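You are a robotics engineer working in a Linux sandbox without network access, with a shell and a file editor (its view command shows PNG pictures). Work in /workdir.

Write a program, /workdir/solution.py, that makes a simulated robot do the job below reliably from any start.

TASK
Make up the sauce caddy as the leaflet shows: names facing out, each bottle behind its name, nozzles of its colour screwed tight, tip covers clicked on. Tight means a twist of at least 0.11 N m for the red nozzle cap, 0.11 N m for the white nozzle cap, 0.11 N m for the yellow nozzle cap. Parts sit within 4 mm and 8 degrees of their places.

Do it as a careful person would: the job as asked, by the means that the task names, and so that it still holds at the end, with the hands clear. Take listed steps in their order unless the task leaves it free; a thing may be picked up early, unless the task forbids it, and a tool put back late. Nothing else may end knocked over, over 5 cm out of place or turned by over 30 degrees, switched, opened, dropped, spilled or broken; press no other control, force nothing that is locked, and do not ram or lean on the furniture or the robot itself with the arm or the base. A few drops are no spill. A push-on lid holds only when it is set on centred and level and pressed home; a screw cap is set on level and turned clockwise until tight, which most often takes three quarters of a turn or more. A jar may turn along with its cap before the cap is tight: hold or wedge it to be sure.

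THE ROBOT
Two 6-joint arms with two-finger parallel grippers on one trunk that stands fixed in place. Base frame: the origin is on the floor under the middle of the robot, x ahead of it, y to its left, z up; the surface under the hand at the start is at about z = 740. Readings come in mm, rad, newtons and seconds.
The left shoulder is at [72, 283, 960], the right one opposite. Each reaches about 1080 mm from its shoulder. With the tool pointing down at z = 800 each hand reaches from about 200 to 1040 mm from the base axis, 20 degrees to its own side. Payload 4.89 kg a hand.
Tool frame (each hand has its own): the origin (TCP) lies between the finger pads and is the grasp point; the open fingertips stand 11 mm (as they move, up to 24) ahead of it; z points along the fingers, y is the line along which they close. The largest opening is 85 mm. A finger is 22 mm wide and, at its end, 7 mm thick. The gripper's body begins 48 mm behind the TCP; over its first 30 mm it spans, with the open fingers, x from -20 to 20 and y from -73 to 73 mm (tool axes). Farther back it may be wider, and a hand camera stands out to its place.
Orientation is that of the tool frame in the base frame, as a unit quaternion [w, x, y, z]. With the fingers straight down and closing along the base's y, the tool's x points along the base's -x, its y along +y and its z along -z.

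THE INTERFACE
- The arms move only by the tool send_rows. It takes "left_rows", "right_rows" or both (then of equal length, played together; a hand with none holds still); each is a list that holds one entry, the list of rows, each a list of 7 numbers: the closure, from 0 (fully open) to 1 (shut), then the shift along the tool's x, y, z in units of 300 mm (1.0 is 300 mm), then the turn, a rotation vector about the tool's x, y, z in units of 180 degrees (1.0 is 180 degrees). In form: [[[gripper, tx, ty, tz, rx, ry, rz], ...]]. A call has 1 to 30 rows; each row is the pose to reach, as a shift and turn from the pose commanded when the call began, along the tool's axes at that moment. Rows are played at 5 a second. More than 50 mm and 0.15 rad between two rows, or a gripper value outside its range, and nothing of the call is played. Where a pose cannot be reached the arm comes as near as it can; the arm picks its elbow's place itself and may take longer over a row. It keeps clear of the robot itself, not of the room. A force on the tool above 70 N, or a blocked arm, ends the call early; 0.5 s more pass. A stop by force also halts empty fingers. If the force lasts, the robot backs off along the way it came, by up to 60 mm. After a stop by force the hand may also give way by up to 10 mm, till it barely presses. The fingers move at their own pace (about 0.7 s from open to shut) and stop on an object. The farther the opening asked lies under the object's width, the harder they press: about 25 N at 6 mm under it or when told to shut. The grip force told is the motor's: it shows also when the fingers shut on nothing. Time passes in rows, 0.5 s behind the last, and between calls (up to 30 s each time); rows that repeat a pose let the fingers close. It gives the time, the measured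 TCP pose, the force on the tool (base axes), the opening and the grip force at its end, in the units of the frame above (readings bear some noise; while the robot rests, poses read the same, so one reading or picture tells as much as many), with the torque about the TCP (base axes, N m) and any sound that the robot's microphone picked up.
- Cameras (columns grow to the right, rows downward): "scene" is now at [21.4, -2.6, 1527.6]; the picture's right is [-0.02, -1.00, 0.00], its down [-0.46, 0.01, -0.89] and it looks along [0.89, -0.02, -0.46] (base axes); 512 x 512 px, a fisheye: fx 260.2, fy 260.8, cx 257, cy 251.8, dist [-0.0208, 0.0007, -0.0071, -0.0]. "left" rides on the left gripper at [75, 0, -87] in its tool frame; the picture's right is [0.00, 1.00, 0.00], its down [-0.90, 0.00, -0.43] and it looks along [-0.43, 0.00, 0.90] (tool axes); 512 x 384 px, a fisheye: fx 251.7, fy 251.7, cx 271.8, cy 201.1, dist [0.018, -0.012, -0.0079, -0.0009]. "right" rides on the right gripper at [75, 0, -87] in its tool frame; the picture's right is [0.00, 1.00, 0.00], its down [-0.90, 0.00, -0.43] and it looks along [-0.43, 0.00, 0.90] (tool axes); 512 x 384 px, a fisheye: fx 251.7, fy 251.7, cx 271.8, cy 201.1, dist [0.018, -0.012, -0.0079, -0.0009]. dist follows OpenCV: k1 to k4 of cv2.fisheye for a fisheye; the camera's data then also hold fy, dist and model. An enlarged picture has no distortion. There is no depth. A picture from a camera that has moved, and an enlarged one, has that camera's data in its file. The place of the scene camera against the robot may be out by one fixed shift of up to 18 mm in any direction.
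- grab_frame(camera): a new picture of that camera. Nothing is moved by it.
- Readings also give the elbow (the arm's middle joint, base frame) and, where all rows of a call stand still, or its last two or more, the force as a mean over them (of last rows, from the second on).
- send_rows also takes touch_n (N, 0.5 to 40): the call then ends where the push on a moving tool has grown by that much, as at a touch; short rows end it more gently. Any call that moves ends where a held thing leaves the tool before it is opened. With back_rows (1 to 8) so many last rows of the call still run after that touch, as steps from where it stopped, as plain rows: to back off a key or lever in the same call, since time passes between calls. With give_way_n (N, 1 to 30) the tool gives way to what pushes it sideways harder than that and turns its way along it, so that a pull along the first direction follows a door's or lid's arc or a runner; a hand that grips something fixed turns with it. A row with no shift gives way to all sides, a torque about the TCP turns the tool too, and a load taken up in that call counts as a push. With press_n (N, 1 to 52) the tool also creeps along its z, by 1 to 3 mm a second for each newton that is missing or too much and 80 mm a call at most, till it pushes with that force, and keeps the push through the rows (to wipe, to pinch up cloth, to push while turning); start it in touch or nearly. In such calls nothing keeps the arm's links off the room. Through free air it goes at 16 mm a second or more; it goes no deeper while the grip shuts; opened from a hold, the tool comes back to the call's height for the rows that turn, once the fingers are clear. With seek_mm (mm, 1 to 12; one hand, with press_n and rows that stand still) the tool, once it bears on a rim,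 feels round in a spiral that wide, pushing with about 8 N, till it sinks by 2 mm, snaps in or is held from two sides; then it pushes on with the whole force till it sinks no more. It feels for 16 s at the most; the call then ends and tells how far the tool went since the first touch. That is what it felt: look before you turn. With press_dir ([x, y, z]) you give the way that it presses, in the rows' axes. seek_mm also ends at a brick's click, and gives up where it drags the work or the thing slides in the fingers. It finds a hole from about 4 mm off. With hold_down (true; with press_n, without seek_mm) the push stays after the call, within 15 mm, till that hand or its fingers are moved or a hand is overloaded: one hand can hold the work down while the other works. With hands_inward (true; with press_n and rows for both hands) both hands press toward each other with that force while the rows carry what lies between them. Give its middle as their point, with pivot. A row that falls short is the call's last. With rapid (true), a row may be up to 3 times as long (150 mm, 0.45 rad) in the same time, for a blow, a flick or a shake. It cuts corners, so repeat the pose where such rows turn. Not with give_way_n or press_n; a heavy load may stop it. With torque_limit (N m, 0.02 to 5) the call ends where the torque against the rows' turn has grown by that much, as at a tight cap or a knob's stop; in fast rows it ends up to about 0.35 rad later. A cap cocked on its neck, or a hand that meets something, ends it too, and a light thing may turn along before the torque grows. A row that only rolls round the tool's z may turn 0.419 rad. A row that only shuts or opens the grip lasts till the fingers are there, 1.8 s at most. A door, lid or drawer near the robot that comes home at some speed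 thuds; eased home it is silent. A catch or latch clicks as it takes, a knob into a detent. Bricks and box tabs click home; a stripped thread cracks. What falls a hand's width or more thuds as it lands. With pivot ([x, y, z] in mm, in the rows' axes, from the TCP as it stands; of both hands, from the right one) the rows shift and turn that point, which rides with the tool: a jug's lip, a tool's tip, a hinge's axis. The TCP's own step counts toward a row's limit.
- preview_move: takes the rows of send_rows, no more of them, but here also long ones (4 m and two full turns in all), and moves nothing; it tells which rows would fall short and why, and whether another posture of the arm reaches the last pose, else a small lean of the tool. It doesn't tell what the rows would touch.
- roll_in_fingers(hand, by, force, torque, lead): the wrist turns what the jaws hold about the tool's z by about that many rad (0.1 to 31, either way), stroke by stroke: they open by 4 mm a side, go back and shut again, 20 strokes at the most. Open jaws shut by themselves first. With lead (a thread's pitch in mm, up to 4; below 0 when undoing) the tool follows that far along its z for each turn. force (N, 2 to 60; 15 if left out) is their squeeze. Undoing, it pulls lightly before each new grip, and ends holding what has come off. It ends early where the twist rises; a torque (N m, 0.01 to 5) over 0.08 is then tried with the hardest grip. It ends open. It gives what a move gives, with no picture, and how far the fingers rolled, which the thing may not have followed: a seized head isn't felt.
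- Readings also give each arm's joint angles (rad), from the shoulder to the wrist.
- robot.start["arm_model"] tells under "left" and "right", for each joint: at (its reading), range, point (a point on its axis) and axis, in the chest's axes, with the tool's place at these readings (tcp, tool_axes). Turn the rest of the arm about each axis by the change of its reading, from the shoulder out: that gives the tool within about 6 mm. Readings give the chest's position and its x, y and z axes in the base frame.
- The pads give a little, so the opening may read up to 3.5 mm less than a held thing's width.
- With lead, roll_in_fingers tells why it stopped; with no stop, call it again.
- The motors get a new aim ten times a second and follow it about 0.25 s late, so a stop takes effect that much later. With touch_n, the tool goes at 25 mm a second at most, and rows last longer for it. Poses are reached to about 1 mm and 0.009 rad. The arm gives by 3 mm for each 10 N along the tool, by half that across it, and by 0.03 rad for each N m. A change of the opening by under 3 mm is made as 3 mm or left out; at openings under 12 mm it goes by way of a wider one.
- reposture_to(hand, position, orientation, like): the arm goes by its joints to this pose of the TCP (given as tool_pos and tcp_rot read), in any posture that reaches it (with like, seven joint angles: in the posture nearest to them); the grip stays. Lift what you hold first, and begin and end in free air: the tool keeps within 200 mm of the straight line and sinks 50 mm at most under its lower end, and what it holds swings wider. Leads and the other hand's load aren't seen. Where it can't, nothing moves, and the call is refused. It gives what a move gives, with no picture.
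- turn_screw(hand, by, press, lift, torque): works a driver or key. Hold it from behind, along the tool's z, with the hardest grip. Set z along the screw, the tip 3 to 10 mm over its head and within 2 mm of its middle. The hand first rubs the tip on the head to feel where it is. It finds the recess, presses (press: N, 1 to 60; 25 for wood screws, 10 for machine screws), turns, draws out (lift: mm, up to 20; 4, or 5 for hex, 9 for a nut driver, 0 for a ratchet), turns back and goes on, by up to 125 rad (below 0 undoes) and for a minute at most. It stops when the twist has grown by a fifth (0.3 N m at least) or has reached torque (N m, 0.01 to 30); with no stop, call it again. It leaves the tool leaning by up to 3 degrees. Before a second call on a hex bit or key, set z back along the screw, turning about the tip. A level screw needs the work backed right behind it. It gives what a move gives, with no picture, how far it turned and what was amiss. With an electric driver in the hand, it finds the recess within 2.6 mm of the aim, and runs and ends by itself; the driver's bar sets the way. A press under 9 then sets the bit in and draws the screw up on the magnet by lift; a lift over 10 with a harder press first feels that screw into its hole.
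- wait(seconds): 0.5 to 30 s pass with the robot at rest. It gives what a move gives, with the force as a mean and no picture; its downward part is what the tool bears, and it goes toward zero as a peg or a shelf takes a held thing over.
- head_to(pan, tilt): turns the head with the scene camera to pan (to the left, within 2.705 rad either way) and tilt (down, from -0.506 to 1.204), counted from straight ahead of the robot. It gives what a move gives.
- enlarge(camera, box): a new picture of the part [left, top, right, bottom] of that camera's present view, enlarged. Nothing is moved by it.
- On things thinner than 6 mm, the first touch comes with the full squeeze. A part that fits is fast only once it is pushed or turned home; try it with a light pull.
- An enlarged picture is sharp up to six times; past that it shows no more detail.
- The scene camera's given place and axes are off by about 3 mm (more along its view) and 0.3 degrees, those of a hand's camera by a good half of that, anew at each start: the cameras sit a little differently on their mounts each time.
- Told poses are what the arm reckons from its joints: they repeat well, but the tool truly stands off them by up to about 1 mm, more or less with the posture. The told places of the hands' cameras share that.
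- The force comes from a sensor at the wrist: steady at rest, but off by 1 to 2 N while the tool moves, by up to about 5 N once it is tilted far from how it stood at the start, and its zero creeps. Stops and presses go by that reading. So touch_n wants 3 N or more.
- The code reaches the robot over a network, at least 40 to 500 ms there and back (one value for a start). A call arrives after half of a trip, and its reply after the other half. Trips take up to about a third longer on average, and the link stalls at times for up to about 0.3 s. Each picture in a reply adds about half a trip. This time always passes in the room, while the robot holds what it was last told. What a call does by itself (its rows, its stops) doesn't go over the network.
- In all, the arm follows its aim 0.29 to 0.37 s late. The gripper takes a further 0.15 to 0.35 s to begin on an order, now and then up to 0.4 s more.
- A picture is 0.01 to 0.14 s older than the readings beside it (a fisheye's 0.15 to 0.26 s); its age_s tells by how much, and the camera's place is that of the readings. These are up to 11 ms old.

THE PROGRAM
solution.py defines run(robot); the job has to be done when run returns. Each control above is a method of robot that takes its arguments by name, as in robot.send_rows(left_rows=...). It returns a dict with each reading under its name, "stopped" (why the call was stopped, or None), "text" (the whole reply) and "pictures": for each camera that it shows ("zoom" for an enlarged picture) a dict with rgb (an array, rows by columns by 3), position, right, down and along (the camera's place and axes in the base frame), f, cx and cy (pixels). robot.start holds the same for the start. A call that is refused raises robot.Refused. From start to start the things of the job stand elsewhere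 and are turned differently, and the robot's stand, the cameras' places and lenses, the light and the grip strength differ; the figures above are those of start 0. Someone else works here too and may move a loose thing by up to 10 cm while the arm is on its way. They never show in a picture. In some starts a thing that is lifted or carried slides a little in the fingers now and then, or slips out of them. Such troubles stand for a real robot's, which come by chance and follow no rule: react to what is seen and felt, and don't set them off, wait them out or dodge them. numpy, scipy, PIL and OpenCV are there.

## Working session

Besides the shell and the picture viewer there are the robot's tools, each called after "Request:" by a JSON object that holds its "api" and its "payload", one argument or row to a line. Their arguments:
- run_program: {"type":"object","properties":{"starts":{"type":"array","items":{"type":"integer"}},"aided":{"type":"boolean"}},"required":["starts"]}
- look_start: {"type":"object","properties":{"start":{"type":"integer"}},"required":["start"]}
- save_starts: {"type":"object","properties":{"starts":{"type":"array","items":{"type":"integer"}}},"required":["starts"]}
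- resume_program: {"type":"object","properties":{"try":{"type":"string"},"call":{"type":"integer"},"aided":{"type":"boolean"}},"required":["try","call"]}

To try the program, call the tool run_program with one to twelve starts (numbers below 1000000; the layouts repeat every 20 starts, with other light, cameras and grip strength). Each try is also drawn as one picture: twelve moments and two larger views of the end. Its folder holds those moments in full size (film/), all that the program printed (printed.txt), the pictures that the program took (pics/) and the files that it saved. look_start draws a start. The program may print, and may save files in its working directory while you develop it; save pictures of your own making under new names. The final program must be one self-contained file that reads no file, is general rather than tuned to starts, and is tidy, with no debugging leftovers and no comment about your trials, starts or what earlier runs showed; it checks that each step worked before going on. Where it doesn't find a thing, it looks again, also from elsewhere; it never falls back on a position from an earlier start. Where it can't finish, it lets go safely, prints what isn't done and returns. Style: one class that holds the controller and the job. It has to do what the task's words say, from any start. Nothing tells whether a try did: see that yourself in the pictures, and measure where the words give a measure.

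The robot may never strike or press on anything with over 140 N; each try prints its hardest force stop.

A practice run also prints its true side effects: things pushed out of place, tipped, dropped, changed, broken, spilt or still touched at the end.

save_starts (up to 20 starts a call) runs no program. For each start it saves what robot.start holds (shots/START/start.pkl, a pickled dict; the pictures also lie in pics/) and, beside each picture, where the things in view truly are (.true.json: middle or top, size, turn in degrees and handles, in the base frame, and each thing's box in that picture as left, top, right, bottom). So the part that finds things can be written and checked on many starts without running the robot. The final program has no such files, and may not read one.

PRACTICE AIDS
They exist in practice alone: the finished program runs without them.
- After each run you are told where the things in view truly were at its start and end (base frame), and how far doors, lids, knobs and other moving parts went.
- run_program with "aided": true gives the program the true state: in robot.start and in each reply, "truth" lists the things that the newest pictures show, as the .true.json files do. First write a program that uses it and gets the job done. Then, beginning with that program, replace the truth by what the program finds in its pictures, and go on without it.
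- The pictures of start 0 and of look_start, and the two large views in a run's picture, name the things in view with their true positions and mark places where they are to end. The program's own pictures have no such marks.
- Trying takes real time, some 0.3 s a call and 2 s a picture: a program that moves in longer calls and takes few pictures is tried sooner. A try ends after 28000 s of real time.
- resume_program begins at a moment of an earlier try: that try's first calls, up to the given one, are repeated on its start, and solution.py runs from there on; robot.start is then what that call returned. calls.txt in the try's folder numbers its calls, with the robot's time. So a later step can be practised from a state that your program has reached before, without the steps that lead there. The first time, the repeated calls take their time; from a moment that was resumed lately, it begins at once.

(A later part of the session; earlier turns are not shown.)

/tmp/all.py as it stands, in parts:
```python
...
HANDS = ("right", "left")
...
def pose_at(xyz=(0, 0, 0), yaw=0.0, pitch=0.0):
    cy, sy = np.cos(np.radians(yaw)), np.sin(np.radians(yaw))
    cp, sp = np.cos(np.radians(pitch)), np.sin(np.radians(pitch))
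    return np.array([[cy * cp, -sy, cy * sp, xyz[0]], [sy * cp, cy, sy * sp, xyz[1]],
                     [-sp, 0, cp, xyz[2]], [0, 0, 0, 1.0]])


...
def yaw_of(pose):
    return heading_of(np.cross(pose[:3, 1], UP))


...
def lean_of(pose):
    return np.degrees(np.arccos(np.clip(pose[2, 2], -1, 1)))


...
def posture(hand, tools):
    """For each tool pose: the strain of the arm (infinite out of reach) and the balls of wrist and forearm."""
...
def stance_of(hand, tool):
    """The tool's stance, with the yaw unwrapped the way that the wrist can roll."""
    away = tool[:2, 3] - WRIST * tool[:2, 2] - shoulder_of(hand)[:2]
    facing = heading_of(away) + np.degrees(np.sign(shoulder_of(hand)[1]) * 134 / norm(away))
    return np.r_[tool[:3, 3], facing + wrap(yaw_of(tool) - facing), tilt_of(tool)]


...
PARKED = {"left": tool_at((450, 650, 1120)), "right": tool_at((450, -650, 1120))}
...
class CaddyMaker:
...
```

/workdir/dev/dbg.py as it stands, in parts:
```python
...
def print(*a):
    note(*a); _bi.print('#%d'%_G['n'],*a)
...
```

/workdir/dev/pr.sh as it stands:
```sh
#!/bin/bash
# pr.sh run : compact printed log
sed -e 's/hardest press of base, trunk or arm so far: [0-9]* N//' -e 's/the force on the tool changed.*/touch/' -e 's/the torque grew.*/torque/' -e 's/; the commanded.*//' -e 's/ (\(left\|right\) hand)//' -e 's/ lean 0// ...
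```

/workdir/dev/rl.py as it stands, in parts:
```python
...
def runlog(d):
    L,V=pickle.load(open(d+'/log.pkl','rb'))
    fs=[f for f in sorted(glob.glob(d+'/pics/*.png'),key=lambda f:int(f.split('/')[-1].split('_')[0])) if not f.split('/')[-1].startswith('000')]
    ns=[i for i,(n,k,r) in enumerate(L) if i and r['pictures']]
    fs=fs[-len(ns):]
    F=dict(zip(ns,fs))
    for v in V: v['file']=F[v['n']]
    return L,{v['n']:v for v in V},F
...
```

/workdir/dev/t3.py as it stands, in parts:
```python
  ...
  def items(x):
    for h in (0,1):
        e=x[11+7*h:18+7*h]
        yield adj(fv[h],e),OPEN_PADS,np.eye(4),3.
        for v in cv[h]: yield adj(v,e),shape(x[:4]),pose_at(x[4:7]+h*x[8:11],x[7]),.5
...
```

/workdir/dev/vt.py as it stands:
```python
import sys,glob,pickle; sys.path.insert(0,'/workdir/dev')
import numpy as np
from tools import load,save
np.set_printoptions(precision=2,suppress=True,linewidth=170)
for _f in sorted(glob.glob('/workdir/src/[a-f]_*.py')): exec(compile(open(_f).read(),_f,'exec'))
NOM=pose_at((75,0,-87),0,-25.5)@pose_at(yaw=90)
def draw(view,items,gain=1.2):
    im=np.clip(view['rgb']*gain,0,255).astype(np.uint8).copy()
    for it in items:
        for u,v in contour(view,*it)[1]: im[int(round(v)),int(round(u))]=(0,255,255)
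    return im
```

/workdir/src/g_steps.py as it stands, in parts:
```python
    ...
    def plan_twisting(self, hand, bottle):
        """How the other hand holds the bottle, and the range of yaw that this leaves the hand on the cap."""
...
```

```bash
cd /workdir; cat src/g_steps.py; cat dev/dbg.py dev/mock.py dev/drop.py dev/fake.py
```

```text
    # -------------------------------------------------------------- the leaflet's steps

    def refit(self, views, name, search, spread):
        """Measure the caddy, or a part that is mounted on it, from nearby."""
        pose, match = self.fit(views, name, self.poses[name], search, spread)
        note_pose(self, "refit", name, pose, match)  #D
        if match < (0.75 if name == "caddy" else 0.5):
            raise Trouble(f"the {name} is not where it was", "caddy")
        return pose

    def refit_caddy(self, view):
        self.remember("caddy", self.refit([view], "caddy", 5, 1.5))

    def mount(self, hand, seat):
        name = self.loads[hand].name
        self.mounted.add(name)
        self.dropped.discard(name)
        self.poses[name] = seat
        self.release(hand)

    def square_strip(self, hand):
        """Level the strip by setting it down on the caddy's top, and measure there how the two lie."""
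        ridge = pose_at((0, -33, CADDY_HEIGHT))
        self.travel(hand, self.tool_for(hand, shifted(self.poses["caddy"] @ ridge, 20 * UP)))
        self.refit_caddy(self.look(hand, apply(self.poses["caddy"] @ ridge, (0, 0, 30)), 190))
        self.settle(hand, self.tool_for(hand, shifted(self.poses["caddy"] @ ridge, 10 * UP)), 10.0)
        if not self.touch(hand, -16 * UP, 8, pace=3.0):
            raise Trouble("the strip did not meet the caddy's top", "caddy")
        held = self.held_pose(hand)
        level = pose_at((*held[:2, 3], TABLE + CADDY_HEIGHT), yaw_of(held))
        self.loads[hand] = self.loads[hand]._replace(pose=pinched("strip", inv(self.tool(hand)) @ level))
        self.rise(hand, 4)
        view = self.look(hand, apply(level, (0, 0, 30)), 190)
        self.refit_load(hand, view)
        self.refit_caddy(view)

    def slide_in_strip(self):
        """Lay the strip's lower edge against the caddy's front, over the clips, and slide it down along it."""
        hand = self.fetch("strip", self.grasps("strip", self.seat_of("strip"), lift=60)).hand
        for aside in (0, 1.3, -1.3, 2.6, -2.6):
            self.square_strip(hand)
            slot = self.seat_of("strip")
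            for offset in ((aside, -3, 43), (aside, -3, 35)):
                self.settle(hand, self.tool_for(hand, slot @ pose_at(offset)), 8.0)
            self.straight(hand, self.tool_for(hand, slot @ pose_at((aside, 1.8, 35))), 2.0)
            note_close(self, hand)  #D
            self.touch(hand, -40 * UP, 7)
            self.refit_caddy(self.look(hand, apply(slot, (0, 0, 50)), 190))
            ends = apply(inv(self.seat_of("strip")) @ self.held_pose(hand), [(-104, 0, 0), (104, 0, 0)])
            note("strip down", ends.ravel())  #D
            if np.abs(ends[:, 1:]).max() < 3:
                break
            self.rise(hand, 59 - ends[:, 2].mean())
        else:
            raise Trouble("the strip does not go in behind the clips", "caddy")
        self.mount(hand, self.seat_of("strip"))
        if not self.on_its_seat("strip"):
            self.mounted.discard("strip")
            self.dropped.add("strip")
            raise Trouble("the strip is not seen in its slot", "caddy", "strip")

    def stand_bottle(self, colour):
        name = f"{colour} bottle"
        place = self.fetch(name, self.grasps(name, self.seat_of(name)))
        hand = place.hand
        self.travel(hand, shifted(place.tool, 64 * UP))
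        view = self.look(hand, apply(self.seat_of(name), (0, 0, 75)), 105)
        self.refit_load(hand, view)
        self.refit_caddy(view)
        goal = self.seat_of(name)
        self.settle(hand, self.tool_for(hand, shifted(goal, 45 * UP)), 10.0)
        self.touch(hand, -51 * UP, 5)
        note("bottle down", (inv(goal) @ self.held_pose(hand))[:3, 3])  #D
        if self.held_pose(hand)[2, 3] > goal[2, 3] + 12:
            self.rise(hand, goal[2, 3] + 64 - self.held_pose(hand)[2, 3])
            raise Trouble(f"the {name} caught on the rim of its hole", name)
        self.mount(hand, goal)

    def plan_twisting(self, hand, bottle):
        """How the other hand holds the bottle, and the range of yaw that this leaves the hand on the cap."""
        other, foot = other_hand(hand), self.poses[bottle][:3, 3]
        place = foot + (CAP_SEAT + 2.5 + tip_ahead(GRIPS["cap"].width)) * UP
        away = place[:2] - shoulder_of(hand)[:2]
        yaws = heading_of(away) + np.arange(180, -181, -10)
        tools = np.array([tool_at(place, yaw) for yaw in yaws])
        costs = self.costs(hand, tools, 54, 45 * UP, but=[bottle])
        balls = self.balls(hand, tools, 54)[1]
        holds = np.array([tool_at(foot + height * UP, yaw, tilt) @ pose_at((0, 0, -8))
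                          for height in (76, 86, 96) for tilt in (50, 58, 66, 74) for yaw in range(0, 360, 6)])
        strains = self.costs(other, holds, 60, -HOLD_WAY * holds[:, :3, 2], but=[bottle])
        best = np.inf, None, None
        for k in np.argsort(strains)[:min(150, np.isfinite(strains).sum())]:
            free = np.isfinite(costs) & (gap_between(balls, self.balls(other, holds[k:k + 1], 60)[1][0]) > 4)
            run = max((list(run) for ok, run in itertools.groupby(range(len(yaws)), free.__getitem__) if ok), key=len, default=[])
            if len(run) > 6 and strains[k] + costs[run].min() + 30 / len(run) < best[0]:
                best = strains[k] + costs[run].min() + 30 / len(run), holds[k], tools[run]
        return best

    def hold_bottle(self, hand, name, tool):
        view = self.look(hand, apply(self.poses[name], (0, 0, 85)), 60)
        aside = (self.refit([view], name, 4, 1.0) - self.poses[name])[:3, 3] @ tool[:3, 1]
        self.settle(hand, tool @ pose_at((0, aside, -25)), 10.0)
        if self.touch(hand, 25 * tool[:3, 2], 6):
            raise Trouble(f"the fingers met something beside the {name}", "caddy")
        self.set_opening(hand, 0)
        if abs(self.width(hand) - GRIPS["bottle"].width) > 3.5:
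            raise Trouble(f"the fingers missed the {name}", "caddy")

    def roll(self, hand, angle, pace, **options):
        """Turn the tool clockwise about its own axis; tells why it stopped, if it did."""
        rows = int(abs(angle) / pace) + 1
        shares = np.minimum(np.arange(1, rows + 3) / rows, 1)
        return self.send(hand, np.outer(shares, (0, 0, 0, 0, 0, np.radians(angle))), **options)

    def regrip(self, hand, first, angle=0.0):
        """Let go of the cap and take it anew, that far clockwise from the yaw first; gives the twist read while open."""
        load, self.loads[hand] = self.loads[hand], None
        gripping = self.tool(hand)
        by = angle - ((first - yaw_of(gripping) + 30) % 360 - 30)
        self.set_opening(hand, 54)
        self.roll(hand, by, 22)
        self.settle(hand, gripping @ pose_at(yaw=by))
        idle = self.state[hand + "_ft_torque"][2]
        self.set_opening(hand, 0)
        self.loads[hand] = load._replace(width=self.width(hand))
        return idle

    def square_up(self, hand, bottle, upright):
        """Let the cap settle on the neck and take it anew, square and centred on the bottle's axis."""
        load, self.loads[hand] = self.loads[hand], None
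        cap = pose_at((*bottle[:2, 3], (self.tool(hand) @ load.pose)[2, 3]))
        self.set_opening(hand, 54)
        self.settle(hand, tool_at(apply(cap, (0, 0, 2.5 + tip_ahead(load.grip.width))), yaw_of(upright)), 10.0)
        self.set_opening(hand, 0)
        self.hold(hand, load.name, load.grip, load.hold, cap)

    def tighten(self, hand, idle):
        """Turn on in small steps; tells whether the cap stands a twist well over the one asked for."""
        twists = []
        while len(twists) < 20 and not (twists and twists[-1] > TIGHT_NM):
            self.roll(hand, 2.5, 5)
            twists.append(self.state[hand + "_ft_torque"][2] - idle)
        note("twists", np.array(twists))  #D
        return twists[-1] > TIGHT_NM or np.median(twists[-5:]) > SNUG_NM

    def screw_down(self, hand, bottle, stroke):
        """Turn the cap till it is tight. If it binds before it is down, it sits cocked and is taken off again."""
        first, turned = yaw_of(self.tool(hand)), 0.0
        for _ in range(1500 // stroke + 1):
            stopped = self.roll(hand, stroke, 9, press_n=6, torque_limit=SNUG_NM)
            turned += (first - yaw_of(self.tool(hand)) + 30) % 360 - 30
            height = self.held_pose(hand)[2, 3] - bottle[2, 3]
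            note("stroke", turned, height)  #D
            idle = self.regrip(hand, first)
            if stopped:
                if not self.tighten(hand, idle):
                    turned += (first - yaw_of(self.tool(hand)) + 30) % 360 - 30
                    self.regrip(hand, first)
                elif height < CAP_SEAT + 3.5 or turned > 0.9 * THREAD:
                    return True
                else:
                    break
        for _ in range(int(min(turned, THREAD) / stroke) + 2):
            self.regrip(hand, first, stroke)
            self.roll(hand, -stroke, 15)
        return False

    def screw_on_cap(self, colour):
        name, bottle = f"{colour} cap", f"{colour} bottle"
        plans = {hand: self.plan_twisting(hand, bottle) for hand in HANDS}
        note("plans", {h: (p[0], p[1] is not None and (stance_of(HANDS[h == HANDS[0]], p[1]), len(p[2]))) for h, p in plans.items()})  #D
        place = self.fetch(name, [Grasp(cost, hand, (0, 0), sweep[0]) for hand, (cost, _, sweep) in plans.items() if cost < np.inf])
        hand, other = place.hand, other_hand(place.hand)
        _, hold, sweep = plans[hand]
        self.travel(hand, shifted(place.tool, 42 * UP))
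        self.set_opening(other, 60)
        self.travel(other, hold @ pose_at((0, 0, -HOLD_WAY)), alone=False)
        try:
            self.hold_bottle(other, bottle, hold)
            view = self.look(hand, apply(self.poses[bottle], (0, 0, 145)), 60)
            self.refit_load(hand, view)
            pose = self.refit([view], bottle, 4, 1.5)
            self.settle(hand, self.tool_for(hand, pose @ pose_at((0, 0, BOTTLE_HEIGHT + 3))), 10.0)
            self.touch(hand, -20 * UP, 4, pace=3.0)
            note("cap on", (inv(pose) @ self.held_pose(hand))[:3, 3])  #D
            self.square_up(hand, pose, sweep[0])
            if not self.screw_down(hand, pose, min(240, 10 * (len(sweep) - 1))):
                self.rise(hand, 35)
                raise Trouble(f"the {name} does not screw down", name)
            note_tight(self, hand, other, colour)  #D
            self.mount(hand, self.seat_of(name))
        finally:
            self.set_opening(other, 60)
            self.straight(other, self.tool(other) @ inv(pose_at((0, 0, HOLD_WAY + (inv(hold) @ self.tool(other))[2, 3]))))

    def click_on_cover(self, colour):
        """Find the nozzle from two heights, feel for it with the cover's mouth, and press the cover home."""
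        name, cap = f"{colour} cover", f"{colour} cap"
        place = self.fetch(name, self.grasps(name, self.seat_of(name), lift=64))
        hand, views = place.hand, []
        for height in (64, 26):
            self.travel(hand, shifted(place.tool, height * UP))
            views.append(self.look(hand, apply(self.poses[cap], (0, 0, 18 + height / 2 + 8)), 30 + 0.7 * height))
        self.refit_load(hand, views[-1])
        pose = self.refit(views, cap, 4, 1.0)
        ahead = np.cross(self.tool(hand)[:3, 1], UP)
        for aside in (0, 2, -2, 4, -4, 6, -6):
            self.settle(hand, self.tool_for(hand, shifted(pose, (CAP_HEIGHT + 4) * UP + aside * ahead)), 10.0)
            idle = self.state[hand + "_contact_force"][2]
            touched = self.touch(hand, (COVER_SEAT - CAP_HEIGHT - 7) * UP, 4, pace=2.0)
            height = (self.held_pose(hand) - pose)[2, 3]
            note("cover on", (inv(pose) @ self.held_pose(hand))[:3, 3])  #D
            for force in (13, 16):
                if touched and height < COVER_SEAT + 6 and not self.heard("snap"):
                    self.send(hand, np.zeros((6, 6)), press_n=idle + force, press_dir=(-self.tool(hand)[2, :3]).tolist())
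                    note("cover pressed", idle, force, (inv(pose) @ self.held_pose(hand))[:3, 3])  #D
            if self.heard("snap"):
                return self.mount(hand, pose @ pose_at((0, 0, COVER_SEAT)))
            self.rise(hand, CAP_HEIGHT + 4 - (self.held_pose(hand) - pose)[2, 3])
            if height < COVER_SEAT + 6:
                break
        self.rise(hand, 12)
        raise Trouble(f"the {name} did not click on", name)

    # -------------------------------------------------------------- the whole job

    def persist(self, step, name=None):
        """Do a step, and after a trouble find what was lost and do it again, unless its part has fallen into place."""
        lost, troubles = [], []
        while True:
            try:
                while lost:
                    self.locate(lost[0])
                    lost.pop(0)
                if name not in self.mounted:
                    step()
                return
            except Trouble as trouble:
                print(f"Trouble: {trouble}.")
                troubles.append(str(trouble))
                if len(troubles) > 12 or troubles.count(str(trouble)) > 5:
                    raise
                lost = list(dict.fromkeys([*trouble.lost, *lost]))

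    def clear_hands(self):
        """Lay down what is still held, and take the arms away."""
        for action in (self.lay_aside, self.park):
            for hand in HANDS:
                try:
                    if self.loads[hand] or action == self.park:
                        action(hand)
                except (Trouble, self.robot.Refused) as trouble:
                    print(f"Trouble: {trouble}.")

    def work(self):
        try:
            self.persist(self.survey)
            self.persist(self.slide_in_strip, "strip")
            for kind, step in (("bottle", self.stand_bottle), ("cap", self.screw_on_cap), ("cover", self.click_on_cover)):
                for colour in self.holes:
                    self.persist(partial(step, colour), f"{colour} {kind}")
        except (Trouble, self.robot.Refused) as trouble:
            print(f"Giving up: {trouble}.")
        self.clear_hands()
        missing = [name for name in ["strip"] + PARTS if name not in self.mounted]
        print(f"Not done: {', '.join(missing)}." if missing else "The caddy is made up.")


def run(robot):
    CaddyMaker(robot).work()

# ---- debug wrapper
import pickle as _pk, traceback as _tb
np.set_printoptions(precision=2,suppress=True,linewidth=200)
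_G={'n':0,'T':{},'log':[],'views':[]}
def _f(a):
    if isinstance(a,(float,np.floating)): return '%.2f'%a
    return str(a).replace('np.float64','')
import builtins as _bi
_NOTES=[]
def note(*a): _NOTES.append(' '.join(['#%d'%_G['n'],*map(_f,a)]))
def print(*a):
    note(*a); _bi.print('#%d'%_G['n'],*a)
def _short(n): return {'sauce caddy':'caddy','name strip':'strip','drying rest':'rest'}.get(n) or n.replace(' sauce','').replace(' nozzle','').replace(' tip','')
def _tpose(t):
    c=np.array(t['centre'],float); k=_short(t['name']).split()[-1]
    if k=='cover' and t['tilt']>45: return pose_at(c,t['yaw'],90)@pose_at((0,0,-9.5))
    return pose_at(c-[0,0,t['size'][2]/2],t['yaw'])@pose_at((0,{'caddy':5,'leaflet':-96.5}.get(k,0),0))
def note_pose(s,tag,name,pose,*a):
    if pose is None: return note(tag,name,'NONE')
    m=middle_of(shape_of(name)); e=''
    if name in _G['T']:
        P=_tpose(_G['T'][name]); e='err %s'%(apply(pose,m)-apply(P,m)).round(1)
        if ' ' not in name or lean_of(P)>45: e+=' dyaw %.1f'%wrap(yaw_of(pose)-yaw_of(P))
        t=_G['T'][name]
        if t['tilt']>3: e='TRUE %s yaw %s tilt %s err %s'%(t['centre'],t['yaw'],t['tilt'],(apply(pose,m)-t['centre']).round(1))
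        if abs(t['tilt']-lean_of(pose))>20: e+=' WRONGLEAN'
    note(tag,name,apply(pose,m).round(1),'yaw %.1f lean %.0f'%(yaw_of(pose),lean_of(pose)),*a,e)
def note_reply(s,h,opt):
    r=s.state; extra=[l.split('; the commanded')[0].replace('the force on the tool changed by as much as was asked','touch')[:160] for l in r['text'].split('\n') if not l.startswith(('left_','right_','chest','head','time_s','hardest press')) and 'joints allow' not in l]
    if opt or extra or r['stopped']: note('  ',h,{k:v for k,v in opt.items() if k!='press_dir'},r[h+'_tool_pos'],'F',r[h+'_contact_force'],'T',r[h+'_ft_torque'],'w',r[h+'_grip_width'],*extra)
def note_view(s,h,C): _G['views'].append(dict(n=_G['n'],hand=h,camera=C,tool=s.tool(h),width=s.width(h),poses=dict(s.poses),loads={k:((v.name,v.hold,v.pose) if v else None) for k,v in s.loads.items()},truth=dict(_G['T']),tools={k:(s.tool(k),s.width(k)) for k in HANDS}))
def note_close(s,h):
    if globals().get('CLOSE'):
        p=s.robot.grab_frame(camera='scene')['pictures']['scene']; l=apply(inv(camera_of(p)),centre_of(s.loads[h].name,s.held_pose(h))); th=np.arctan2(norm(l[:2]),l[2]); u,v=np.array([p['cx'],p['cy']])+p['f']*th*l[:2]/norm(l[:2])
        s.robot.enlarge(camera='scene',box=[float(u-42),float(v-42),float(u+42),float(v+42)]); s.robot.grab_frame(camera=h)
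def note_tight(s,h,o,c):
    T=_G['T']
    if c+' cap' in T: note('  truth cap',T[c+' cap']['centre'],T[c+' cap']['yaw'],'bottle',T[c+' bottle']['yaw'],'holder F',s.state[o+'_contact_force'],s.state[o+'_ft_torque'])
class _Log:
    def __init__(s,r):
        s._r=r; s.start=r.start; s.Refused=r.Refused; s._add('start',{},r.start)
    def _add(s,n,k,r):
        o=dict(r); o['pictures']={c:{k:v for k,v in p.items() if k!='rgb'} for c,p in r.get('pictures',{}).items()}
        _G['log'].append((n,k,o))
        for t in r.get('truth') or []: _G['T'][_short(t['name'])]=t
    def __getattr__(s,n):
        f=getattr(s._r,n)
        def g(**k):
            _G['n']+=1
            r=f(**k); s._add(n,k,r); return r
        return g
_run=run
def run(robot):
    try: _run(_Log(robot))
    except Exception: note(_tb.format_exc()[-1500:]); print(_tb.format_exc().splitlines()[-1])
    finally: _pk.dump((_G['log'],_G['views']),open('log.pkl','wb')); open('notes.txt','w').write('\n'.join(_NOTES)+'\n')
import sys,glob,time,pickle; sys.path.insert(0,'/workdir/dev')
import numpy as np
np.set_printoptions(precision=0,suppress=True,linewidth=200)
src=''.join(open(f).read() for f in sorted(glob.glob('/workdir/src/[a-g]_*.py')))
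exec(compile(src,'/tmp/all.py','exec')); open('/tmp/all.py','w').write(src)
import sv
V='-v' in sys.argv
LOG=[]
def note(*a):
    if V and a[0] in('fetch','relay','plans','hand over','shunt'): print('   ',*a)
    if a[0]=='shunt': LOG.append('draw '+a[1])
    if a[0]=='relay' and '-f' not in sys.argv: LOG.append('relay '+a[1])
    if a[0]=='fetch' and 7<a[2]<np.inf: LOG.append('cost %s %.0f'%(a[1],a[2]))
def _no(*a): pass
note_pose=note_reply=note_view=note_close=note_tight=_no
class R:
    start={}
    class Refused(Exception): pass
    def wait(s,**k): return {'stopped':None}
class M(CaddyMaker):
    def __init__(s,T):
        super().__init__(R()); s.t={h:PARKED[h].copy() for h in HANDS}; s.w={h:85. for h in HANDS}; s.T=T; s.calls=0; s.rows=0; s.state={'stopped':None,'left_ft_torque':[0,0,0],'left_contact_force':[0,0,0],'right_contact_force':[0,0,0],'right_ft_torque':[0,0,0]}; s.turn=0
    def tool(s,h): return s.t[h].copy()
    def width(s,h): return s.w[h]
    def send(s,h,steps,**o):
        s.calls+=1; s.rows+=len(steps)+3; assert 1<=len(steps)<=30,len(steps)
        P=[np.eye(4)]+[nudge(x) for x in steps]
        for a,b in zip(P,P[1:]):
            d=step_of(inv(a)@b); assert norm(d[:3])<=50 and (norm(d[3:])<=.15 or norm(d[:5])<1e-6 and abs(d[5])<.419),d
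        st,_=posture(h,np.array([s.t[h]@p for p in P[1:]]))
        if np.isinf(st).any(): LOG.append('OUT:'+sys._getframe(2).f_code.co_name)
        s.t[h]=s.t[h]@P[-1]
        if 'torque_limit' in o:
            s.turn+=sum(step_of(inv(a)@b)[5] for a,b in zip(P,P[1:]))
            if s.turn>12.5: s.turn=0; return 'torque'
    def tighten(s,h,i): return True
    def follow(s,h,way,pace=40):
        if pace<10: return super().follow(h,way,pace)
        T=np.concatenate(list(paced(way,8))); o=other_hand(h); ob=s.balls(o,s.tool(o)[None],s.width(o),s.loads[o])[1][0]
        st,g,z=s.room(h,T,s.width(h),s.loads[h],others=ob)
        if g.min()<min(8,g[0],g[-1])-2 or z.min()<10: LOG.append('TIGHT %.0f z%.0f %s'%(g.min(),z.min(),s.loads[h] and s.loads[h].name))
        if V and s.loads[h]: print('   carry',s.loads[h].name,z[::4])
        super().follow(h,way)
    def touch(s,h,by,force,pace=4.):
        if s.loads[h]: by=by*(1-(6 if norm(by)<17 else 5)/norm(by))
        s.state['heard']='snap'
        s.straight(h,shifted(s.tool(h),by),max(pace,norm(by)/25)); return bool(s.loads[h])
    def set_opening(s,h,o):
        s.calls+=1
        if o==0:
            f=sys._getframe(1); o={'hold_bottle':50,'hand_over_strip':4}.get(f.f_code.co_name,41.5)
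            if f.f_code.co_name=='pick': o=f.f_locals['grip'].width
        s.w[h]=o
    def look(s,*a): return None
    def fit(s,v,n,p,**k): return p,1.
    def refit_load(s,*a): pass
    def on_its_seat(s,n):
        s.names_on=lambda *a: tuple(s.holes); s.look=lambda *a:1; t=dict(s.t); r=super().on_its_seat(n)
        e=apply(inv(s.seat_of(n)),[(s.t[h]@MOUNT)[:3,3] for h in HANDS if not np.allclose(t[h],s.t[h])])
        if not len(e) or e[:,1].min()>-90: LOG.append('SEATVIEW %s'%e)
        return r
    def locate(s,n,*a):
        if s.holder_of(n): s.lay_aside(s.holder_of(n))
        P=s.poses[n]
        if kind_of(n)=='cap' and lean_of(P)<50: s.poses[n]=pose_at((*centre_of(n,P)[:2],TABLE))
        kind=kind_of(n); d,r,sl={"caddy": (190, 190, 0), "strip": (170, 170, 30), "bottle": (170, 130, 5)}.get(kind, (110, 75, 0))
        t=dict(s.t); s.view_from_above(centre_of(n,s.poses[n]),d,r,sl,[n])
        if all(np.allclose(t[h],s.t[h]) for h in HANDS): LOG.append('NOVIEW '+n)
    def survey(s):
        for n,p in s.T.items(): s.remember(n,p)
        for n,p in FALL.items(): s.dropped.add(n); s.poses[n]=p
        s.holes=dict(red=-72,white=0,yellow=72)
        for n in sorted(['strip','caddy']+PARTS,key=lambda n:-s.poses[n][1,3]): s.locate(n)
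def layout(i):
    d,T=sv.truth(i); T={sv.short(n):sv.tpose(t) for n,t in T.items()}
    if 'leaflet' not in T:
        v=join_views([make_view(p,camera_of(p)) for p in sv.tiles(d)]); P,_=detect(v,'leaflet'); S,_=detect(v,'strip'); T['leaflet']=shifted(P,(T['strip']-S)[:3,3])
    return T
import os
if not os.path.exists('/workdir/dev/layouts.pkl'): pickle.dump([layout(i) for i in range(20)],open('/workdir/dev/layouts.pkl','wb'))
LAY=pickle.load(open('/workdir/dev/layouts.pkl','rb'))
def randlay(i):
    g=np.random.default_rng(i); T={k:v.copy() for k,v in LAY[i%20].items()}
    T['rest']=shifted(T['strip'],-8*UP)
    def ok(n,P):
        b=load_balls(shape_of(n),P)[None]; c=P[:3,3]
        return 430<c[0]<(850 if n=='caddy' else 985) and abs(c[1])<(160 if n=='caddy' else 560) and all(gap_to(b,shape_of(o),p)[0]>30 for o,p in T.items() if o!=n)
    for n in ['caddy']+PARTS:
        for _ in range(30):
            d=g.uniform(-70,70,2); P=pose_at(T[n][:3,3]+(*d,0),g.uniform(0,360) if n!='caddy' or i%2 else g.uniform(-20,20))@pose_at(-T[n][:3,3])@T[n]
            if ok(n,P): T[n]=P; break
    del T['rest']; return T
FALL={}
def fall(i,T):
    g=np.random.default_rng(i+1000); FALL.clear(); T=dict(T); T['rest']=shifted(T['strip'],-8*UP)
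    for n in ['strip',COLOURS[i%3]+' bottle',COLOURS[i%3]+' cap',COLOURS[(i+1)%3]+' cap']:
        for _ in range(200):
            u=g.uniform(0,1); c=u*T[n][:2,3]+(1-u)*T['caddy'][:2,3]+g.normal(0,50,2); st=fallen(n,[g.uniform(0,360)],(90,-90,75)); S=st[g.integers(len(st))]
            P=shifted(S,np.r_[c-centre_of(n,S)[:2],TABLE]); b=load_balls(shape_of(n),P)[None]
            if all(gap_to(b,shape_of(o),p)[0]>3 for o,p in T.items() if o!=n): FALL[n]=T[n]=P; break
def go(tag,T):
    if '-f' in sys.argv: fall(tag,T)
    LOG.clear(); m=M(T); t0=time.time()
    m.work(); r='ok' if len(m.mounted)==10 else 'FAIL caddy %s %.0f'%(T['caddy'][:2,3],yaw_of(T['caddy']))
    print(tag,r,m.calls,'calls %ds cpu %ds'%(m.rows/5,time.time()-t0),*sorted(set(LOG)),sep=' | ',flush=True)
if __name__=='__main__':
    for i in [int(a) for a in sys.argv[1:] if a[0]!='-']: go(i,LAY[i] if i<20 else randlay(i))
# practice only: let parts go on the way
_follow=CaddyMaker.follow
def _dropping(s,hand,way,pace=40):
    load=s.loads[hand]; way=np.array(way)
    if not hasattr(s,'rng'): s.rng=np.random.default_rng(int(abs(s.robot.start['left_tool_pos'][0])*10)+SEED); s.todo=[d for d in DROPS if d!='strip' or s.rng.uniform()<PSTRIP]
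    if load and load.name in s.todo and norm((way[-1]-way[0])[:3])>60 and lean_of(s.held_pose(hand))<20:
        s.todo.remove(load.name); k=max(2,int(len(way)*s.rng.uniform(0.15,0.6 if 'bottle' in load.name else 1.0)))
        calls=list(paced(way[:k+1],22))
        for i,tools in enumerate(calls):
            back=inv(s.tool(hand)); steps=[step_of(back@t) for t in tools]
            if i==len(calls)-1 and 'bottle' not in load.name:
                steps=steps[:max(2,len(steps)-2)]
                rows=[[1.0 if j<len(steps)-4 else float(1-(load.width+10)/85),*(x[:3]/300).tolist(),*(x[3:]/np.pi).tolist()] for j,x in enumerate(steps)]
                s.state=s.robot.send_rows(**{hand+'_rows':[rows]})
            else: s.send(hand,steps)
        if 'bottle' in load.name:
            s.straight(hand,s.tool(hand)@pose_at(pitch=s.rng.choice([-35,35]))); s.touch(hand,-70*UP,3)
            s.loads[hand]=None; s.set_opening(hand,80); s.rise(hand,60); s.loads[hand]=load; s.closures[hand]=1.
        note('DROPPED',load.name,s.tool(hand)[:3,3])
        s.send(hand,np.zeros((2,6)))
    _follow(s,hand,way,pace)
CaddyMaker.follow=_dropping
# practice only: spoil the believed pose of the caddy, as if it had been moved
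def _spoil(step,by):
    f=getattr(CaddyMaker,step)
    def g(s,*a):
        done=s.__dict__.setdefault('spoilt',set())
        if step not in done and int(abs(s.robot.start['left_tool_pos'][1])*10)%2:
            done.add(step); C=s.poses['caddy']; s.remember('caddy',C@pose_at(by,4)); note('SPOILT',step)
        return f(s,*a)
    setattr(CaddyMaker,step,g)
_spoil('square_strip',(30,-45,0)); _spoil('stand_bottle',(-20,50,0)); _spoil('click_on_cover',(5,25,0))
```

```bash
cd /workdir; sed -i 's/def fit(s,v,n,p,\*\*k)/def fit(s,v,n,p,*a,**k)/' dev/mock.py; p(){ bash dev/pr.sh $1 | awk -v a=$2 -v b=$3 '{n=substr($1,2)+0} n>=a && n<=b' | cut -c1-220; }; bash dev/pr.sh 020_start58 | grep -n -i "plans\|trouble\|DROPPED\|SPOILT" | cut -c1-220; cat dev/rl.py dev/t_insp.py dev/pv.py
```

```text
33:#47 SPOILT square_strip
34:#48 DROPPED strip [ 812.4 -155.8  885.9]
35:#49 Trouble: the strip slipped.
42:#68 Trouble: the caddy is not where it was.
70:#135 SPOILT stand_bottle
75:#151 DROPPED red bottle [786.2 312.2 899.6]
76:#152 Trouble: the red bottle slipped.
94:#196 Trouble: the caddy is not where it was.
103:#205 Trouble: the red bottle slipped.
109:#221 Trouble: the left arm was stopped on its way.
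137:#282 plans {'right': (inf, False), 'left': ((2.68332115129775), (array([806.1 ,  60.61, 847.21, -12.  ,  74.  ]), 33))}
141:#293 DROPPED red cap [ 618.5 -113.   790.8]
142:#294 Trouble: the red cap slipped.
144:#299 plans {'right': (inf, False), 'left': ((2.68332115129775), (array([806.1 ,  60.61, 847.21, -12.  ,  74.  ]), 33))}
162:#358 plans {'right': (inf, False), 'left': (inf, False)}
163:#358 Trouble: no hand reaches the place of the white cap.
175:#393 Trouble: the caddy is nowhere to be seen.
189:#427 Trouble: the caddy is nowhere to be seen.
201:#457 Trouble: the caddy is nowhere to be seen.
213:#487 Trouble: the caddy is nowhere to be seen.
225:#517 Trouble: the caddy is nowhere to be seen.
237:#547 Trouble: the caddy is nowhere to be seen.
from vt import *
def runlog(d):
    L,V=pickle.load(open(d+'/log.pkl','rb'))
    fs=[f for f in sorted(glob.glob(d+'/pics/*.png'),key=lambda f:int(f.split('/')[-1].split('_')[0])) if not f.split('/')[-1].startswith('000')]
    ns=[i for i,(n,k,r) in enumerate(L) if i and r['pictures']]
    fs=fs[-len(ns):]
    F=dict(zip(ns,fs))
    for v in V: v['file']=F[v['n']]
    return L,{v['n']:v for v in V},F
def view(v): return make_view(load(v['file']),v['camera'])
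def solids_of(v,but):
    f=[apply(p,s) for n,p in v['poses'].items() if n not in but for s in shape_of(n)['solids']]
    for h,l in v['loads'].items():
        T,w=v['tools'][h]; f+=[apply(T,s) for s in finger_solids(w)]
        if l and l[0] not in but: f+=[apply(T@l[2],s) for s in shape_of(l[0])['solids']]
    return f
# replay inspect() on logged views: t_insp.py run:name:n[,n] ...
import sys,time; sys.path.insert(0,'/workdir/dev')
from rl import *
def note(*a): print('   ',*a)
def note_pose(s,tag,name,pose,*a):
    t=s.T.get(name)
    if pose is None: return print('    NONE',*a)
    print('   ',centre_of(name,pose).round(1),'yaw %.0f lean %.0f'%(yaw_of(pose),lean_of(pose)),*[np.round(x,2) for x in a],'TRUE',t and (t['centre'],t['yaw'],t['tilt']),end='')
import vt; vt.note=note; vt.note_pose=note_pose
class R: start={}
class P(CaddyMaker):
    def __init__(s,vs):
        super().__init__(R()); s.vs=vs; s.v=v=vs[-1]; s.poses=dict(v['poses']); s.T=v['truth']
    def tool(s,h): return s.v['tools'][h][0]
    def width(s,h): return s.v['tools'][h][1]
    def view_from_above(s,*a):
        if s.vs: s.v=s.vs.pop(0); s.w=view(s.v); return s.w
ims=[]
for a in sys.argv[1:]:
    r,name,ns=a.split(':'); name=name.replace('_',' '); L,V,F=runlog('/workdir/runs/'+r); vs=[V[int(n)] for n in ns.split(',')]; v=vs[0]; p=P(vs); p.dropped.add(name); p.strip_ran=-Y; t=time.time(); print(a,end='')
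    g=v['poses'].get(name); g=g if g is not None else pose_at(apply(v['tool'],(20,0,110))*(1,1,0)+(0,0,TABLE))
    ok=p.inspect(name,g); print(' ->',ok,'%.1fs'%(time.time()-t))
    ims.append(cv2.resize(draw(p.w,[(shape_of(name),p.poses[name])] if ok else []),(400,400)))
ims+=[ims[0]*0]*(-len(ims)%4); cv2.imwrite('/workdir/v/m.png',np.vstack([np.hstack(ims[k:k+4]) for k in range(0,len(ims),4)])[...,::-1])
# pv.py cols size run:n ... : montage of logged views with believed poses (after that view) drawn
import sys; sys.path.insert(0,'/workdir/dev')
from rl import *
c,z=int(sys.argv[1]),int(sys.argv[2]); ims=[]
for a in sys.argv[3:]:
    r,n=a.split(':'); L,V,F=runlog('/workdir/runs/'+r); k=max(k for k in F if k<=int(n))
    im=cv2.resize(np.array(load(F[k])['rgb']),(z,z)); cv2.putText(im,'%s:%d'%(r[4:],k),(3,14),0,.5,(0,255,0)); ims.append(im)
ims+=[ims[0]*0]*(-len(ims)%c); cv2.imwrite('/workdir/v/m.png',np.vstack([np.hstack(ims[k:k+c]) for k in range(0,len(ims),c)])[...,::-1])
```

```bash
cd /workdir; bash dev/pr.sh 020_start42 | grep -i "fetch\|relay\|trouble\|DROPPED\|out of reach\|shunt" | cut -c1-260 | tail -32; python dev/pv.py 2 600 020_start47:53 020_start47:55
```

```text
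#37 fetch strip 2.63 ('right', (0, 180), array([ 760.17, -334.28,  813.67,   84.26,    0.  ]))
#69 fetch red bottle 0.03 ('left', (0, 0), array([500.29, 343.25, 845.96,  10.  ,   0.  ]))
#85 DROPPED red bottle [489.6 280.4 899.2]
#86 Trouble: the red bottle slipped.
#91 fetch red bottle 4.97 ('right', (3, 0), array([437.2 , 278.89, 766.51, 183.15, -60.14]))
#95    right {} [438.2, 187.5, 921.3] F [0.9, -1.4, 0.2] T [0.13, 0.07, 0.11] w 85.20 right hand out of reach, approached as far as the arm can: row 13 (row 13: the arm would meet the other arm; short
#95 Trouble: the right arm fell short.
#95 fetch red bottle 4.97 ('right', (3, 0), array([437.2 , 278.89, 766.51, 183.15, -60.14]))
#97    right {} [438.2, 187.4, 921.5] F [1.0, -1.2, 0.4] T [0.13, 0.1, 0.09] w 85.20 right hand out of reach, approached as far as the arm can: row 1 (row 1: the arm would meet the other arm; short by
#97 Trouble: the right arm fell short.
#97 fetch red bottle 4.97 ('right', (3, 0), array([437.2 , 278.89, 766.51, 183.15, -60.14]))
#99    right {} [438.2, 187.4, 921.5] F [0.8, -1.4, 0.2] T [0.13, 0.06, 0.11] w 85.20 right hand out of reach, approached as far as the arm can: row 1 (row 1: the arm would meet the other arm; short b
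#99 Trouble: the right arm fell short.
#99 fetch red bottle 4.97 ('right', (3, 0), array([437.2 , 278.89, 766.51, 183.15, -60.14]))
#101    right {} [438.2, 187.4, 921.5] F [0.9, -1.3, 0.5] T [0.13, 0.11, 0.09] w 85.20 right hand out of reach, approached as far as the arm can: row 1 (row 1: the arm would meet the other arm; short 
#101 Trouble: the right arm fell short.
#101 fetch red bottle 4.97 ('right', (3, 0), array([437.2 , 278.89, 766.51, 183.15, -60.14]))
#103    right {} [438.2, 187.4, 921.5] F [1.1, -1.1, 0.4] T [0.11, 0.1, 0.07] w 85.20 right hand out of reach, approached as far as the arm can: row 1 (row 1: the arm would meet the other arm; short b
#103 Trouble: the right arm fell short.
#103 fetch red bottle 4.97 ('right', (3, 0), array([437.2 , 278.89, 766.51, 183.15, -60.14]))
#105    right {} [438.0, 187.5, 920.7] F [1.2, -1.4, 0.3] T [0.15, 0.11, 0.11] w 85.20 right hand out of reach, approached as far as the arm can: row 1 (row 1: the arm would meet the other arm; short 
#105 Trouble: the right arm fell short.
```

View /workdir/v/m.png

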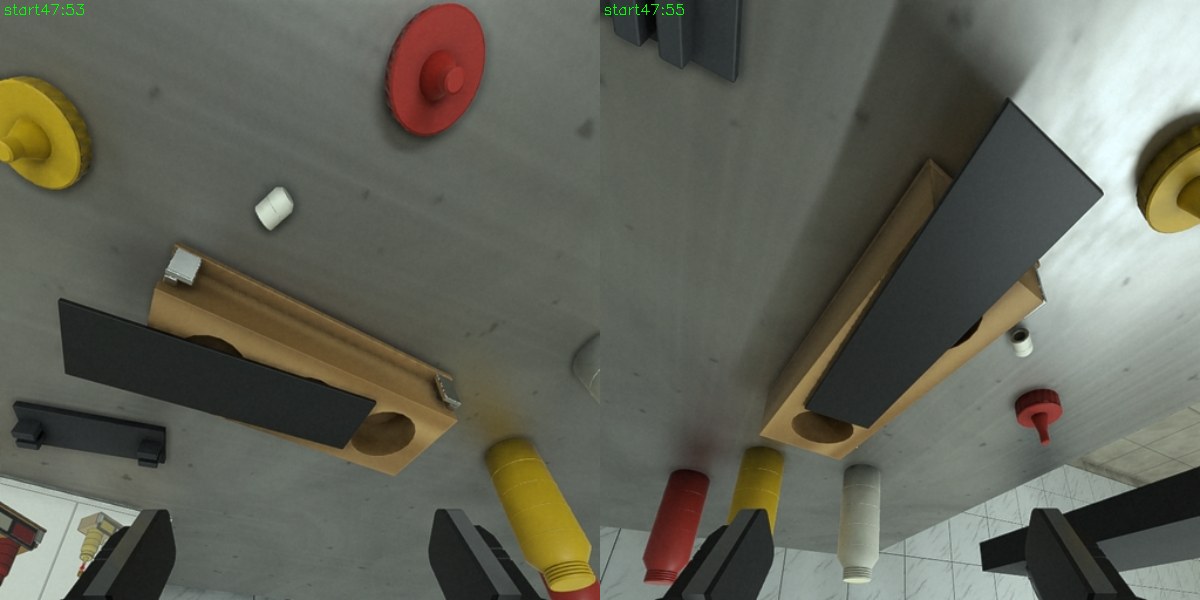

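```bash
cd /workdir; python - <<'E'
import sys; sys.path.insert(0,'dev')
from rl import *
np.set_printoptions(precision=0,suppress=True,linewidth=200)
L,V,F=runlog('runs/020_start42')
r=L[95][2]
for k in ('right_elbow','left_elbow','right_joint angles','left_joint angles','left_tool_pos','right_tool_pos'): print(k,r[k])
print(r['text'][:700])
w,*q=r['right_tcp_rot']; T=pose_at(r['right_tool_pos']); T[:3,:3]=Rotation.from_quat([*q,w]).as_matrix(); print(stance_of('right',T)); print(posture('right',T[None]))
print(posture('left',PARKED['left'][None]))
L,V,F=runlog('runs/020_start58')
v=V[max(k for k in V if k<=358)]
for n,p in v['poses'].items(): print(n,p[:3,3],round(yaw_of(p)),round(lean_of(p)))
E
```

```text
right_elbow [179.1, -174.0, 1285.1]
left_elbow [26.9, 372.7, 1381.2]
right_joint angles [1.094, 0.7, 0.0, 1.564, 2.552, 2.482, -1.929]
left_joint angles [-0.831, -0.134, 0.0, 1.756, 1.62, 1.573, -0.836]
left_tool_pos [451.2, 650.6, 1119.1]
right_tool_pos [438.2, 187.5, 921.3]
time_s: 216.3
left_tool_pos: [451.2, 650.6, 1119.1]
left_tcp_rot: [-0.002, 0.003, 1.0, 0.0]
left_contact_force: [-0.1, 0.6, -0.1]
left_ft_torque: [-0.08, -0.02, -0.02]
left_grip_width: 84.8
left_grip_force: 0.1
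left_joint angles: [-0.831, -0.134, 0.0, 1.756, 1.62, 1.573, -0.836]
left_elbow: [26.9, 372.7, 1381.2]
right_tool_pos: [438.2, 187.5, 921.3]
right_tcp_rot: [0.058, 0.883, -0.116, 0.451]
right_contact_force: [0.9, -1.4, 0.2]
right_ft_torque: [0.13, 0.07, 0.11]
right_grip_width: 85.2
right_grip_force: 0.1
right_joint angles: [1.094, 0.7, 0.0, 1.564, 2.552, 2.482, -1.929]
right_elbow: [179.1, -174.0, 1285.1]
right hand out of reach, approached as far as the arm can: row 13 (row 13: the a
[438. 188. 921. 165. -54.]
(array([1.]), array([[[ 249.,  238., 1063.,   60.],
        [ 205.,  152., 1035.,   80.],
        [ 324.,   91., 1035.,   72.],
        [ 296.,   37., 1085.,   60.],
        [ 268.,  -16., 1135.,   60.],
        [ 241.,  -70., 1185.,   60.]]]))
(array([0.]), array([[[ 450.,  650., 1362.,   60.],
        [ 383.,  576., 1362.,   80.],
        [ 284.,  666., 1362.,   72.],
        [ 231.,  608., 1366.,   60.],
        [ 178.,  550., 1370.,   60.],
        [ 126.,  492., 1373.,   60.]]]))
rest [ 907. -274.  740.] -93 0
leaflet [1003. -298.  740.] -102 0
caddy [809. -13. 740.] -94 0
white cap [ 769. -310.  740.] 0 0
yellow cap [948.  99. 740.] 0 0
red cover [ 828. -371.  747.] -142 90
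white cover [ 780. -186.  747.] -70 90
yellow cover [ 835. -205.  747.] -50 90
strip [767. -10. 750.] -94 0
red bottle [814.  59. 749.] -94 0
white bottle [809. -13. 749.] -94 0
yellow bottle [805. -85. 749.] -94 0
```

```bash
cd /workdir; cat > dev/t_tw.py <<'E'
import sys; sys.path.insert(0,'dev')
from rl import *
np.set_printoptions(precision=1,suppress=True,linewidth=200)
class R: start={}
for run,n,col in (('020_start58',358,'white'),('020_start55',int(sys.argv[1]),'white')):
    L,V,F=runlog('runs/'+run)
    v=V[min(k for k in V if k>=n)]
    m=CaddyMaker(R()); m.poses=dict(v['poses'])
    print(run,{k:(p[:3,3].round(),round(yaw_of(p)),round(lean_of(p))) for k,p in m.poses.items()})
    print('all',[m.plan_twisting(h,col+' bottle')[0] for h in HANDS])
    for k in list(m.poses):
        if k==col+' bottle': continue
        p=m.poses.pop(k); print(k,[round(m.plan_twisting(h,col+' bottle')[0],1) for h in HANDS]); m.poses[k]=p
E
bash dev/pr.sh 020_start55 | grep -i "no hand" | head -2; python dev/t_tw.py $(bash dev/pr.sh 020_start55 | grep -i "no hand" | head -1 | sed 's/#\([0-9]*\).*/\1/'); python dev/t_insp.py 020_start47:strip:53,55
```

```text
#347 Trouble: no hand reaches the place of the white cap.
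#399 Trouble: no hand reaches the place of the white cap.
020_start58 {'rest': (array([ 907., -274.,  740.]), -93, 0), 'leaflet': (array([1003., -298.,  740.]), -102, 0), 'caddy': (array([809., -13., 740.]), -94, 0), 'white cap': (array([ 769., -310.,  740.]), 0, 0), 'yellow cap': (array([948.,  99., 740.]), 0, 0), 'red cover': (array([ 828., -371.,  747.]), -142, 90), 'white cover': (array([ 780., -186.,  747.]), -70, 90), 'yellow cover': (array([ 835., -205.,  747.]), -50, 90), 'strip': (array([767., -10., 750.]), -94, 0), 'red bottle': (array([814.,  59., 749.]), -94, 0), 'white bottle': (array([809., -13., 749.]), -94, 0), 'yellow bottle': (array([805., -85., 749.]), -94, 0), 'red cap': (array([814.,  59., 878.]), -94, 0)}
020_start47:strip:53,55    NONE 0.33680475 []
    NONE 0.27489924 []
 -> False 9.5sTraceback (most recent call last):
  File "/workdir/dev/t_tw.py", line 10, in <module>
    print('all',[m.plan_twisting(h,col+' bottle')[0] for h in HANDS])
                 ^^^^^^^^^^^^^^^
AttributeError: 'CaddyMaker' object has no attribute 'plan_twisting'
```

```bash
cd /workdir; cat dev/vt.py | head -40
```

```text
import sys,glob,pickle; sys.path.insert(0,'/workdir/dev')
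import numpy as np
from tools import load,save
np.set_printoptions(precision=2,suppress=True,linewidth=170)
for _f in sorted(glob.glob('/workdir/src/[a-f]_*.py')): exec(compile(open(_f).read(),_f,'exec'))
NOM=pose_at((75,0,-87),0,-25.5)@pose_at(yaw=90)
def draw(view,items,gain=1.2):
    im=np.clip(view['rgb']*gain,0,255).astype(np.uint8).copy()
    for it in items:
        for u,v in contour(view,*it)[1]: im[int(round(v)),int(round(u))]=(0,255,255)
    return im
```

```bash
cd /workdir; sed -i 's/\[a-f\]_/[a-g]_/' dev/vt.py; python dev/t_tw.py 347
```

```text
Traceback (most recent call last):
  File "/workdir/dev/t_tw.py", line 2, in <module>
    from rl import *
  File "/workdir/dev/rl.py", line 1, in <module>
    from vt import *
  File "/workdir/dev/vt.py", line 5, in <module>
    for _f in sorted(glob.glob('/workdir/src/[a-g]_*.py')): exec(compile(open(_f).read(),_f,'exec'))
                                                                 ~~~~~~~^^^^^^^^^^^^^^^^^^^^^^^^^^^
  File "/workdir/src/g_steps.py", line 4
    def refit(self, views, name, search, spread):
IndentationError: unexpected indent
```

```bash
cd /workdir; python - <<'E'
s=open('dev/vt.py').read()
s=s.replace("for _f in sorted(glob.glob('/workdir/src/[a-g]_*.py')): exec(compile(open(_f).read(),_f,'exec'))","_src=''.join(open(f).read() for f in sorted(glob.glob('/workdir/src/[a-g]_*.py'))); open('/tmp/all.py','w').write(_src); exec(compile(_src,'/tmp/all.py','exec'))")
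open('dev/vt.py','w').write(s)
E
python dev/t_tw.py 347
```

```text
020_start58 {'rest': (array([ 907., -274.,  740.]), -93, 0), 'leaflet': (array([1003., -298.,  740.]), -102, 0), 'caddy': (array([809., -13., 740.]), -94, 0), 'white cap': (array([ 769., -310.,  740.]), 0, 0), 'yellow cap': (array([948.,  99., 740.]), 0, 0), 'red cover': (array([ 828., -371.,  747.]), -142, 90), 'white cover': (array([ 780., -186.,  747.]), -70, 90), 'yellow cover': (array([ 835., -205.,  747.]), -50, 90), 'strip': (array([767., -10., 750.]), -94, 0), 'red bottle': (array([814.,  59., 749.]), -94, 0), 'white bottle': (array([809., -13., 749.]), -94, 0), 'yellow bottle': (array([805., -85., 749.]), -94, 0), 'red cap': (array([814.,  59., 878.]), -94, 0)}
all [inf, inf]
rest [inf, inf]
leaflet [inf, inf]
caddy [inf, inf]
white cap [inf, inf]
yellow cap [inf, inf]
red cover [inf, inf]
white cover [inf, inf]
yellow cover [inf, inf]
strip [inf, inf]
red bottle [np.float64(3.3), np.float64(3.5)]
yellow bottle [np.float64(2.2), np.float64(2.8)]
red cap [inf, inf]
020_start55 {'rest': (array([ 764., -385.,  739.]), -86, 0), 'leaflet': (array([ 922., -414.,  740.]), -94, 0), 'caddy': (array([627., -68., 740.]), -87, 0), 'yellow cap': (array([ 502., -104.,  740.]), 0, 0), 'red cover': (array([ 606., -367.,  747.]), -168, 90), 'white cover': (array([ 700., -212.,  747.]), -33, 90), 'yellow cover': (array([ 576., -290.,  740.]), 0, 0), 'strip': (array([585., -70., 750.]), -87, 0), 'red bottle': (array([624.,   4., 749.]), -87, 0), 'white bottle': (array([627., -68., 749.]), -87, 0), 'yellow bottle': (array([ 631., -140.,  749.]), -87, 0), 'red cap': (array([624.,   4., 878.]), -87, 0), 'white cap': (array([436., -65., 740.]), 0, 0)}
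all [np.float64(4.407081374237914), inf]
rest [np.float64(4.4), inf]
leaflet [np.float64(4.4), inf]
caddy [np.float64(4.4), inf]
yellow cap [np.float64(4.4), inf]
red cover [np.float64(4.4), inf]
white cover [np.float64(4.4), inf]
yellow cover [np.float64(4.4), inf]
strip [np.float64(4.4), inf]
red bottle [np.float64(2.7), np.float64(3.2)]
yellow bottle [np.float64(4.4), np.float64(1.0)]
red cap [np.float64(4.4), inf]
white cap [np.float64(4.4), inf]
```

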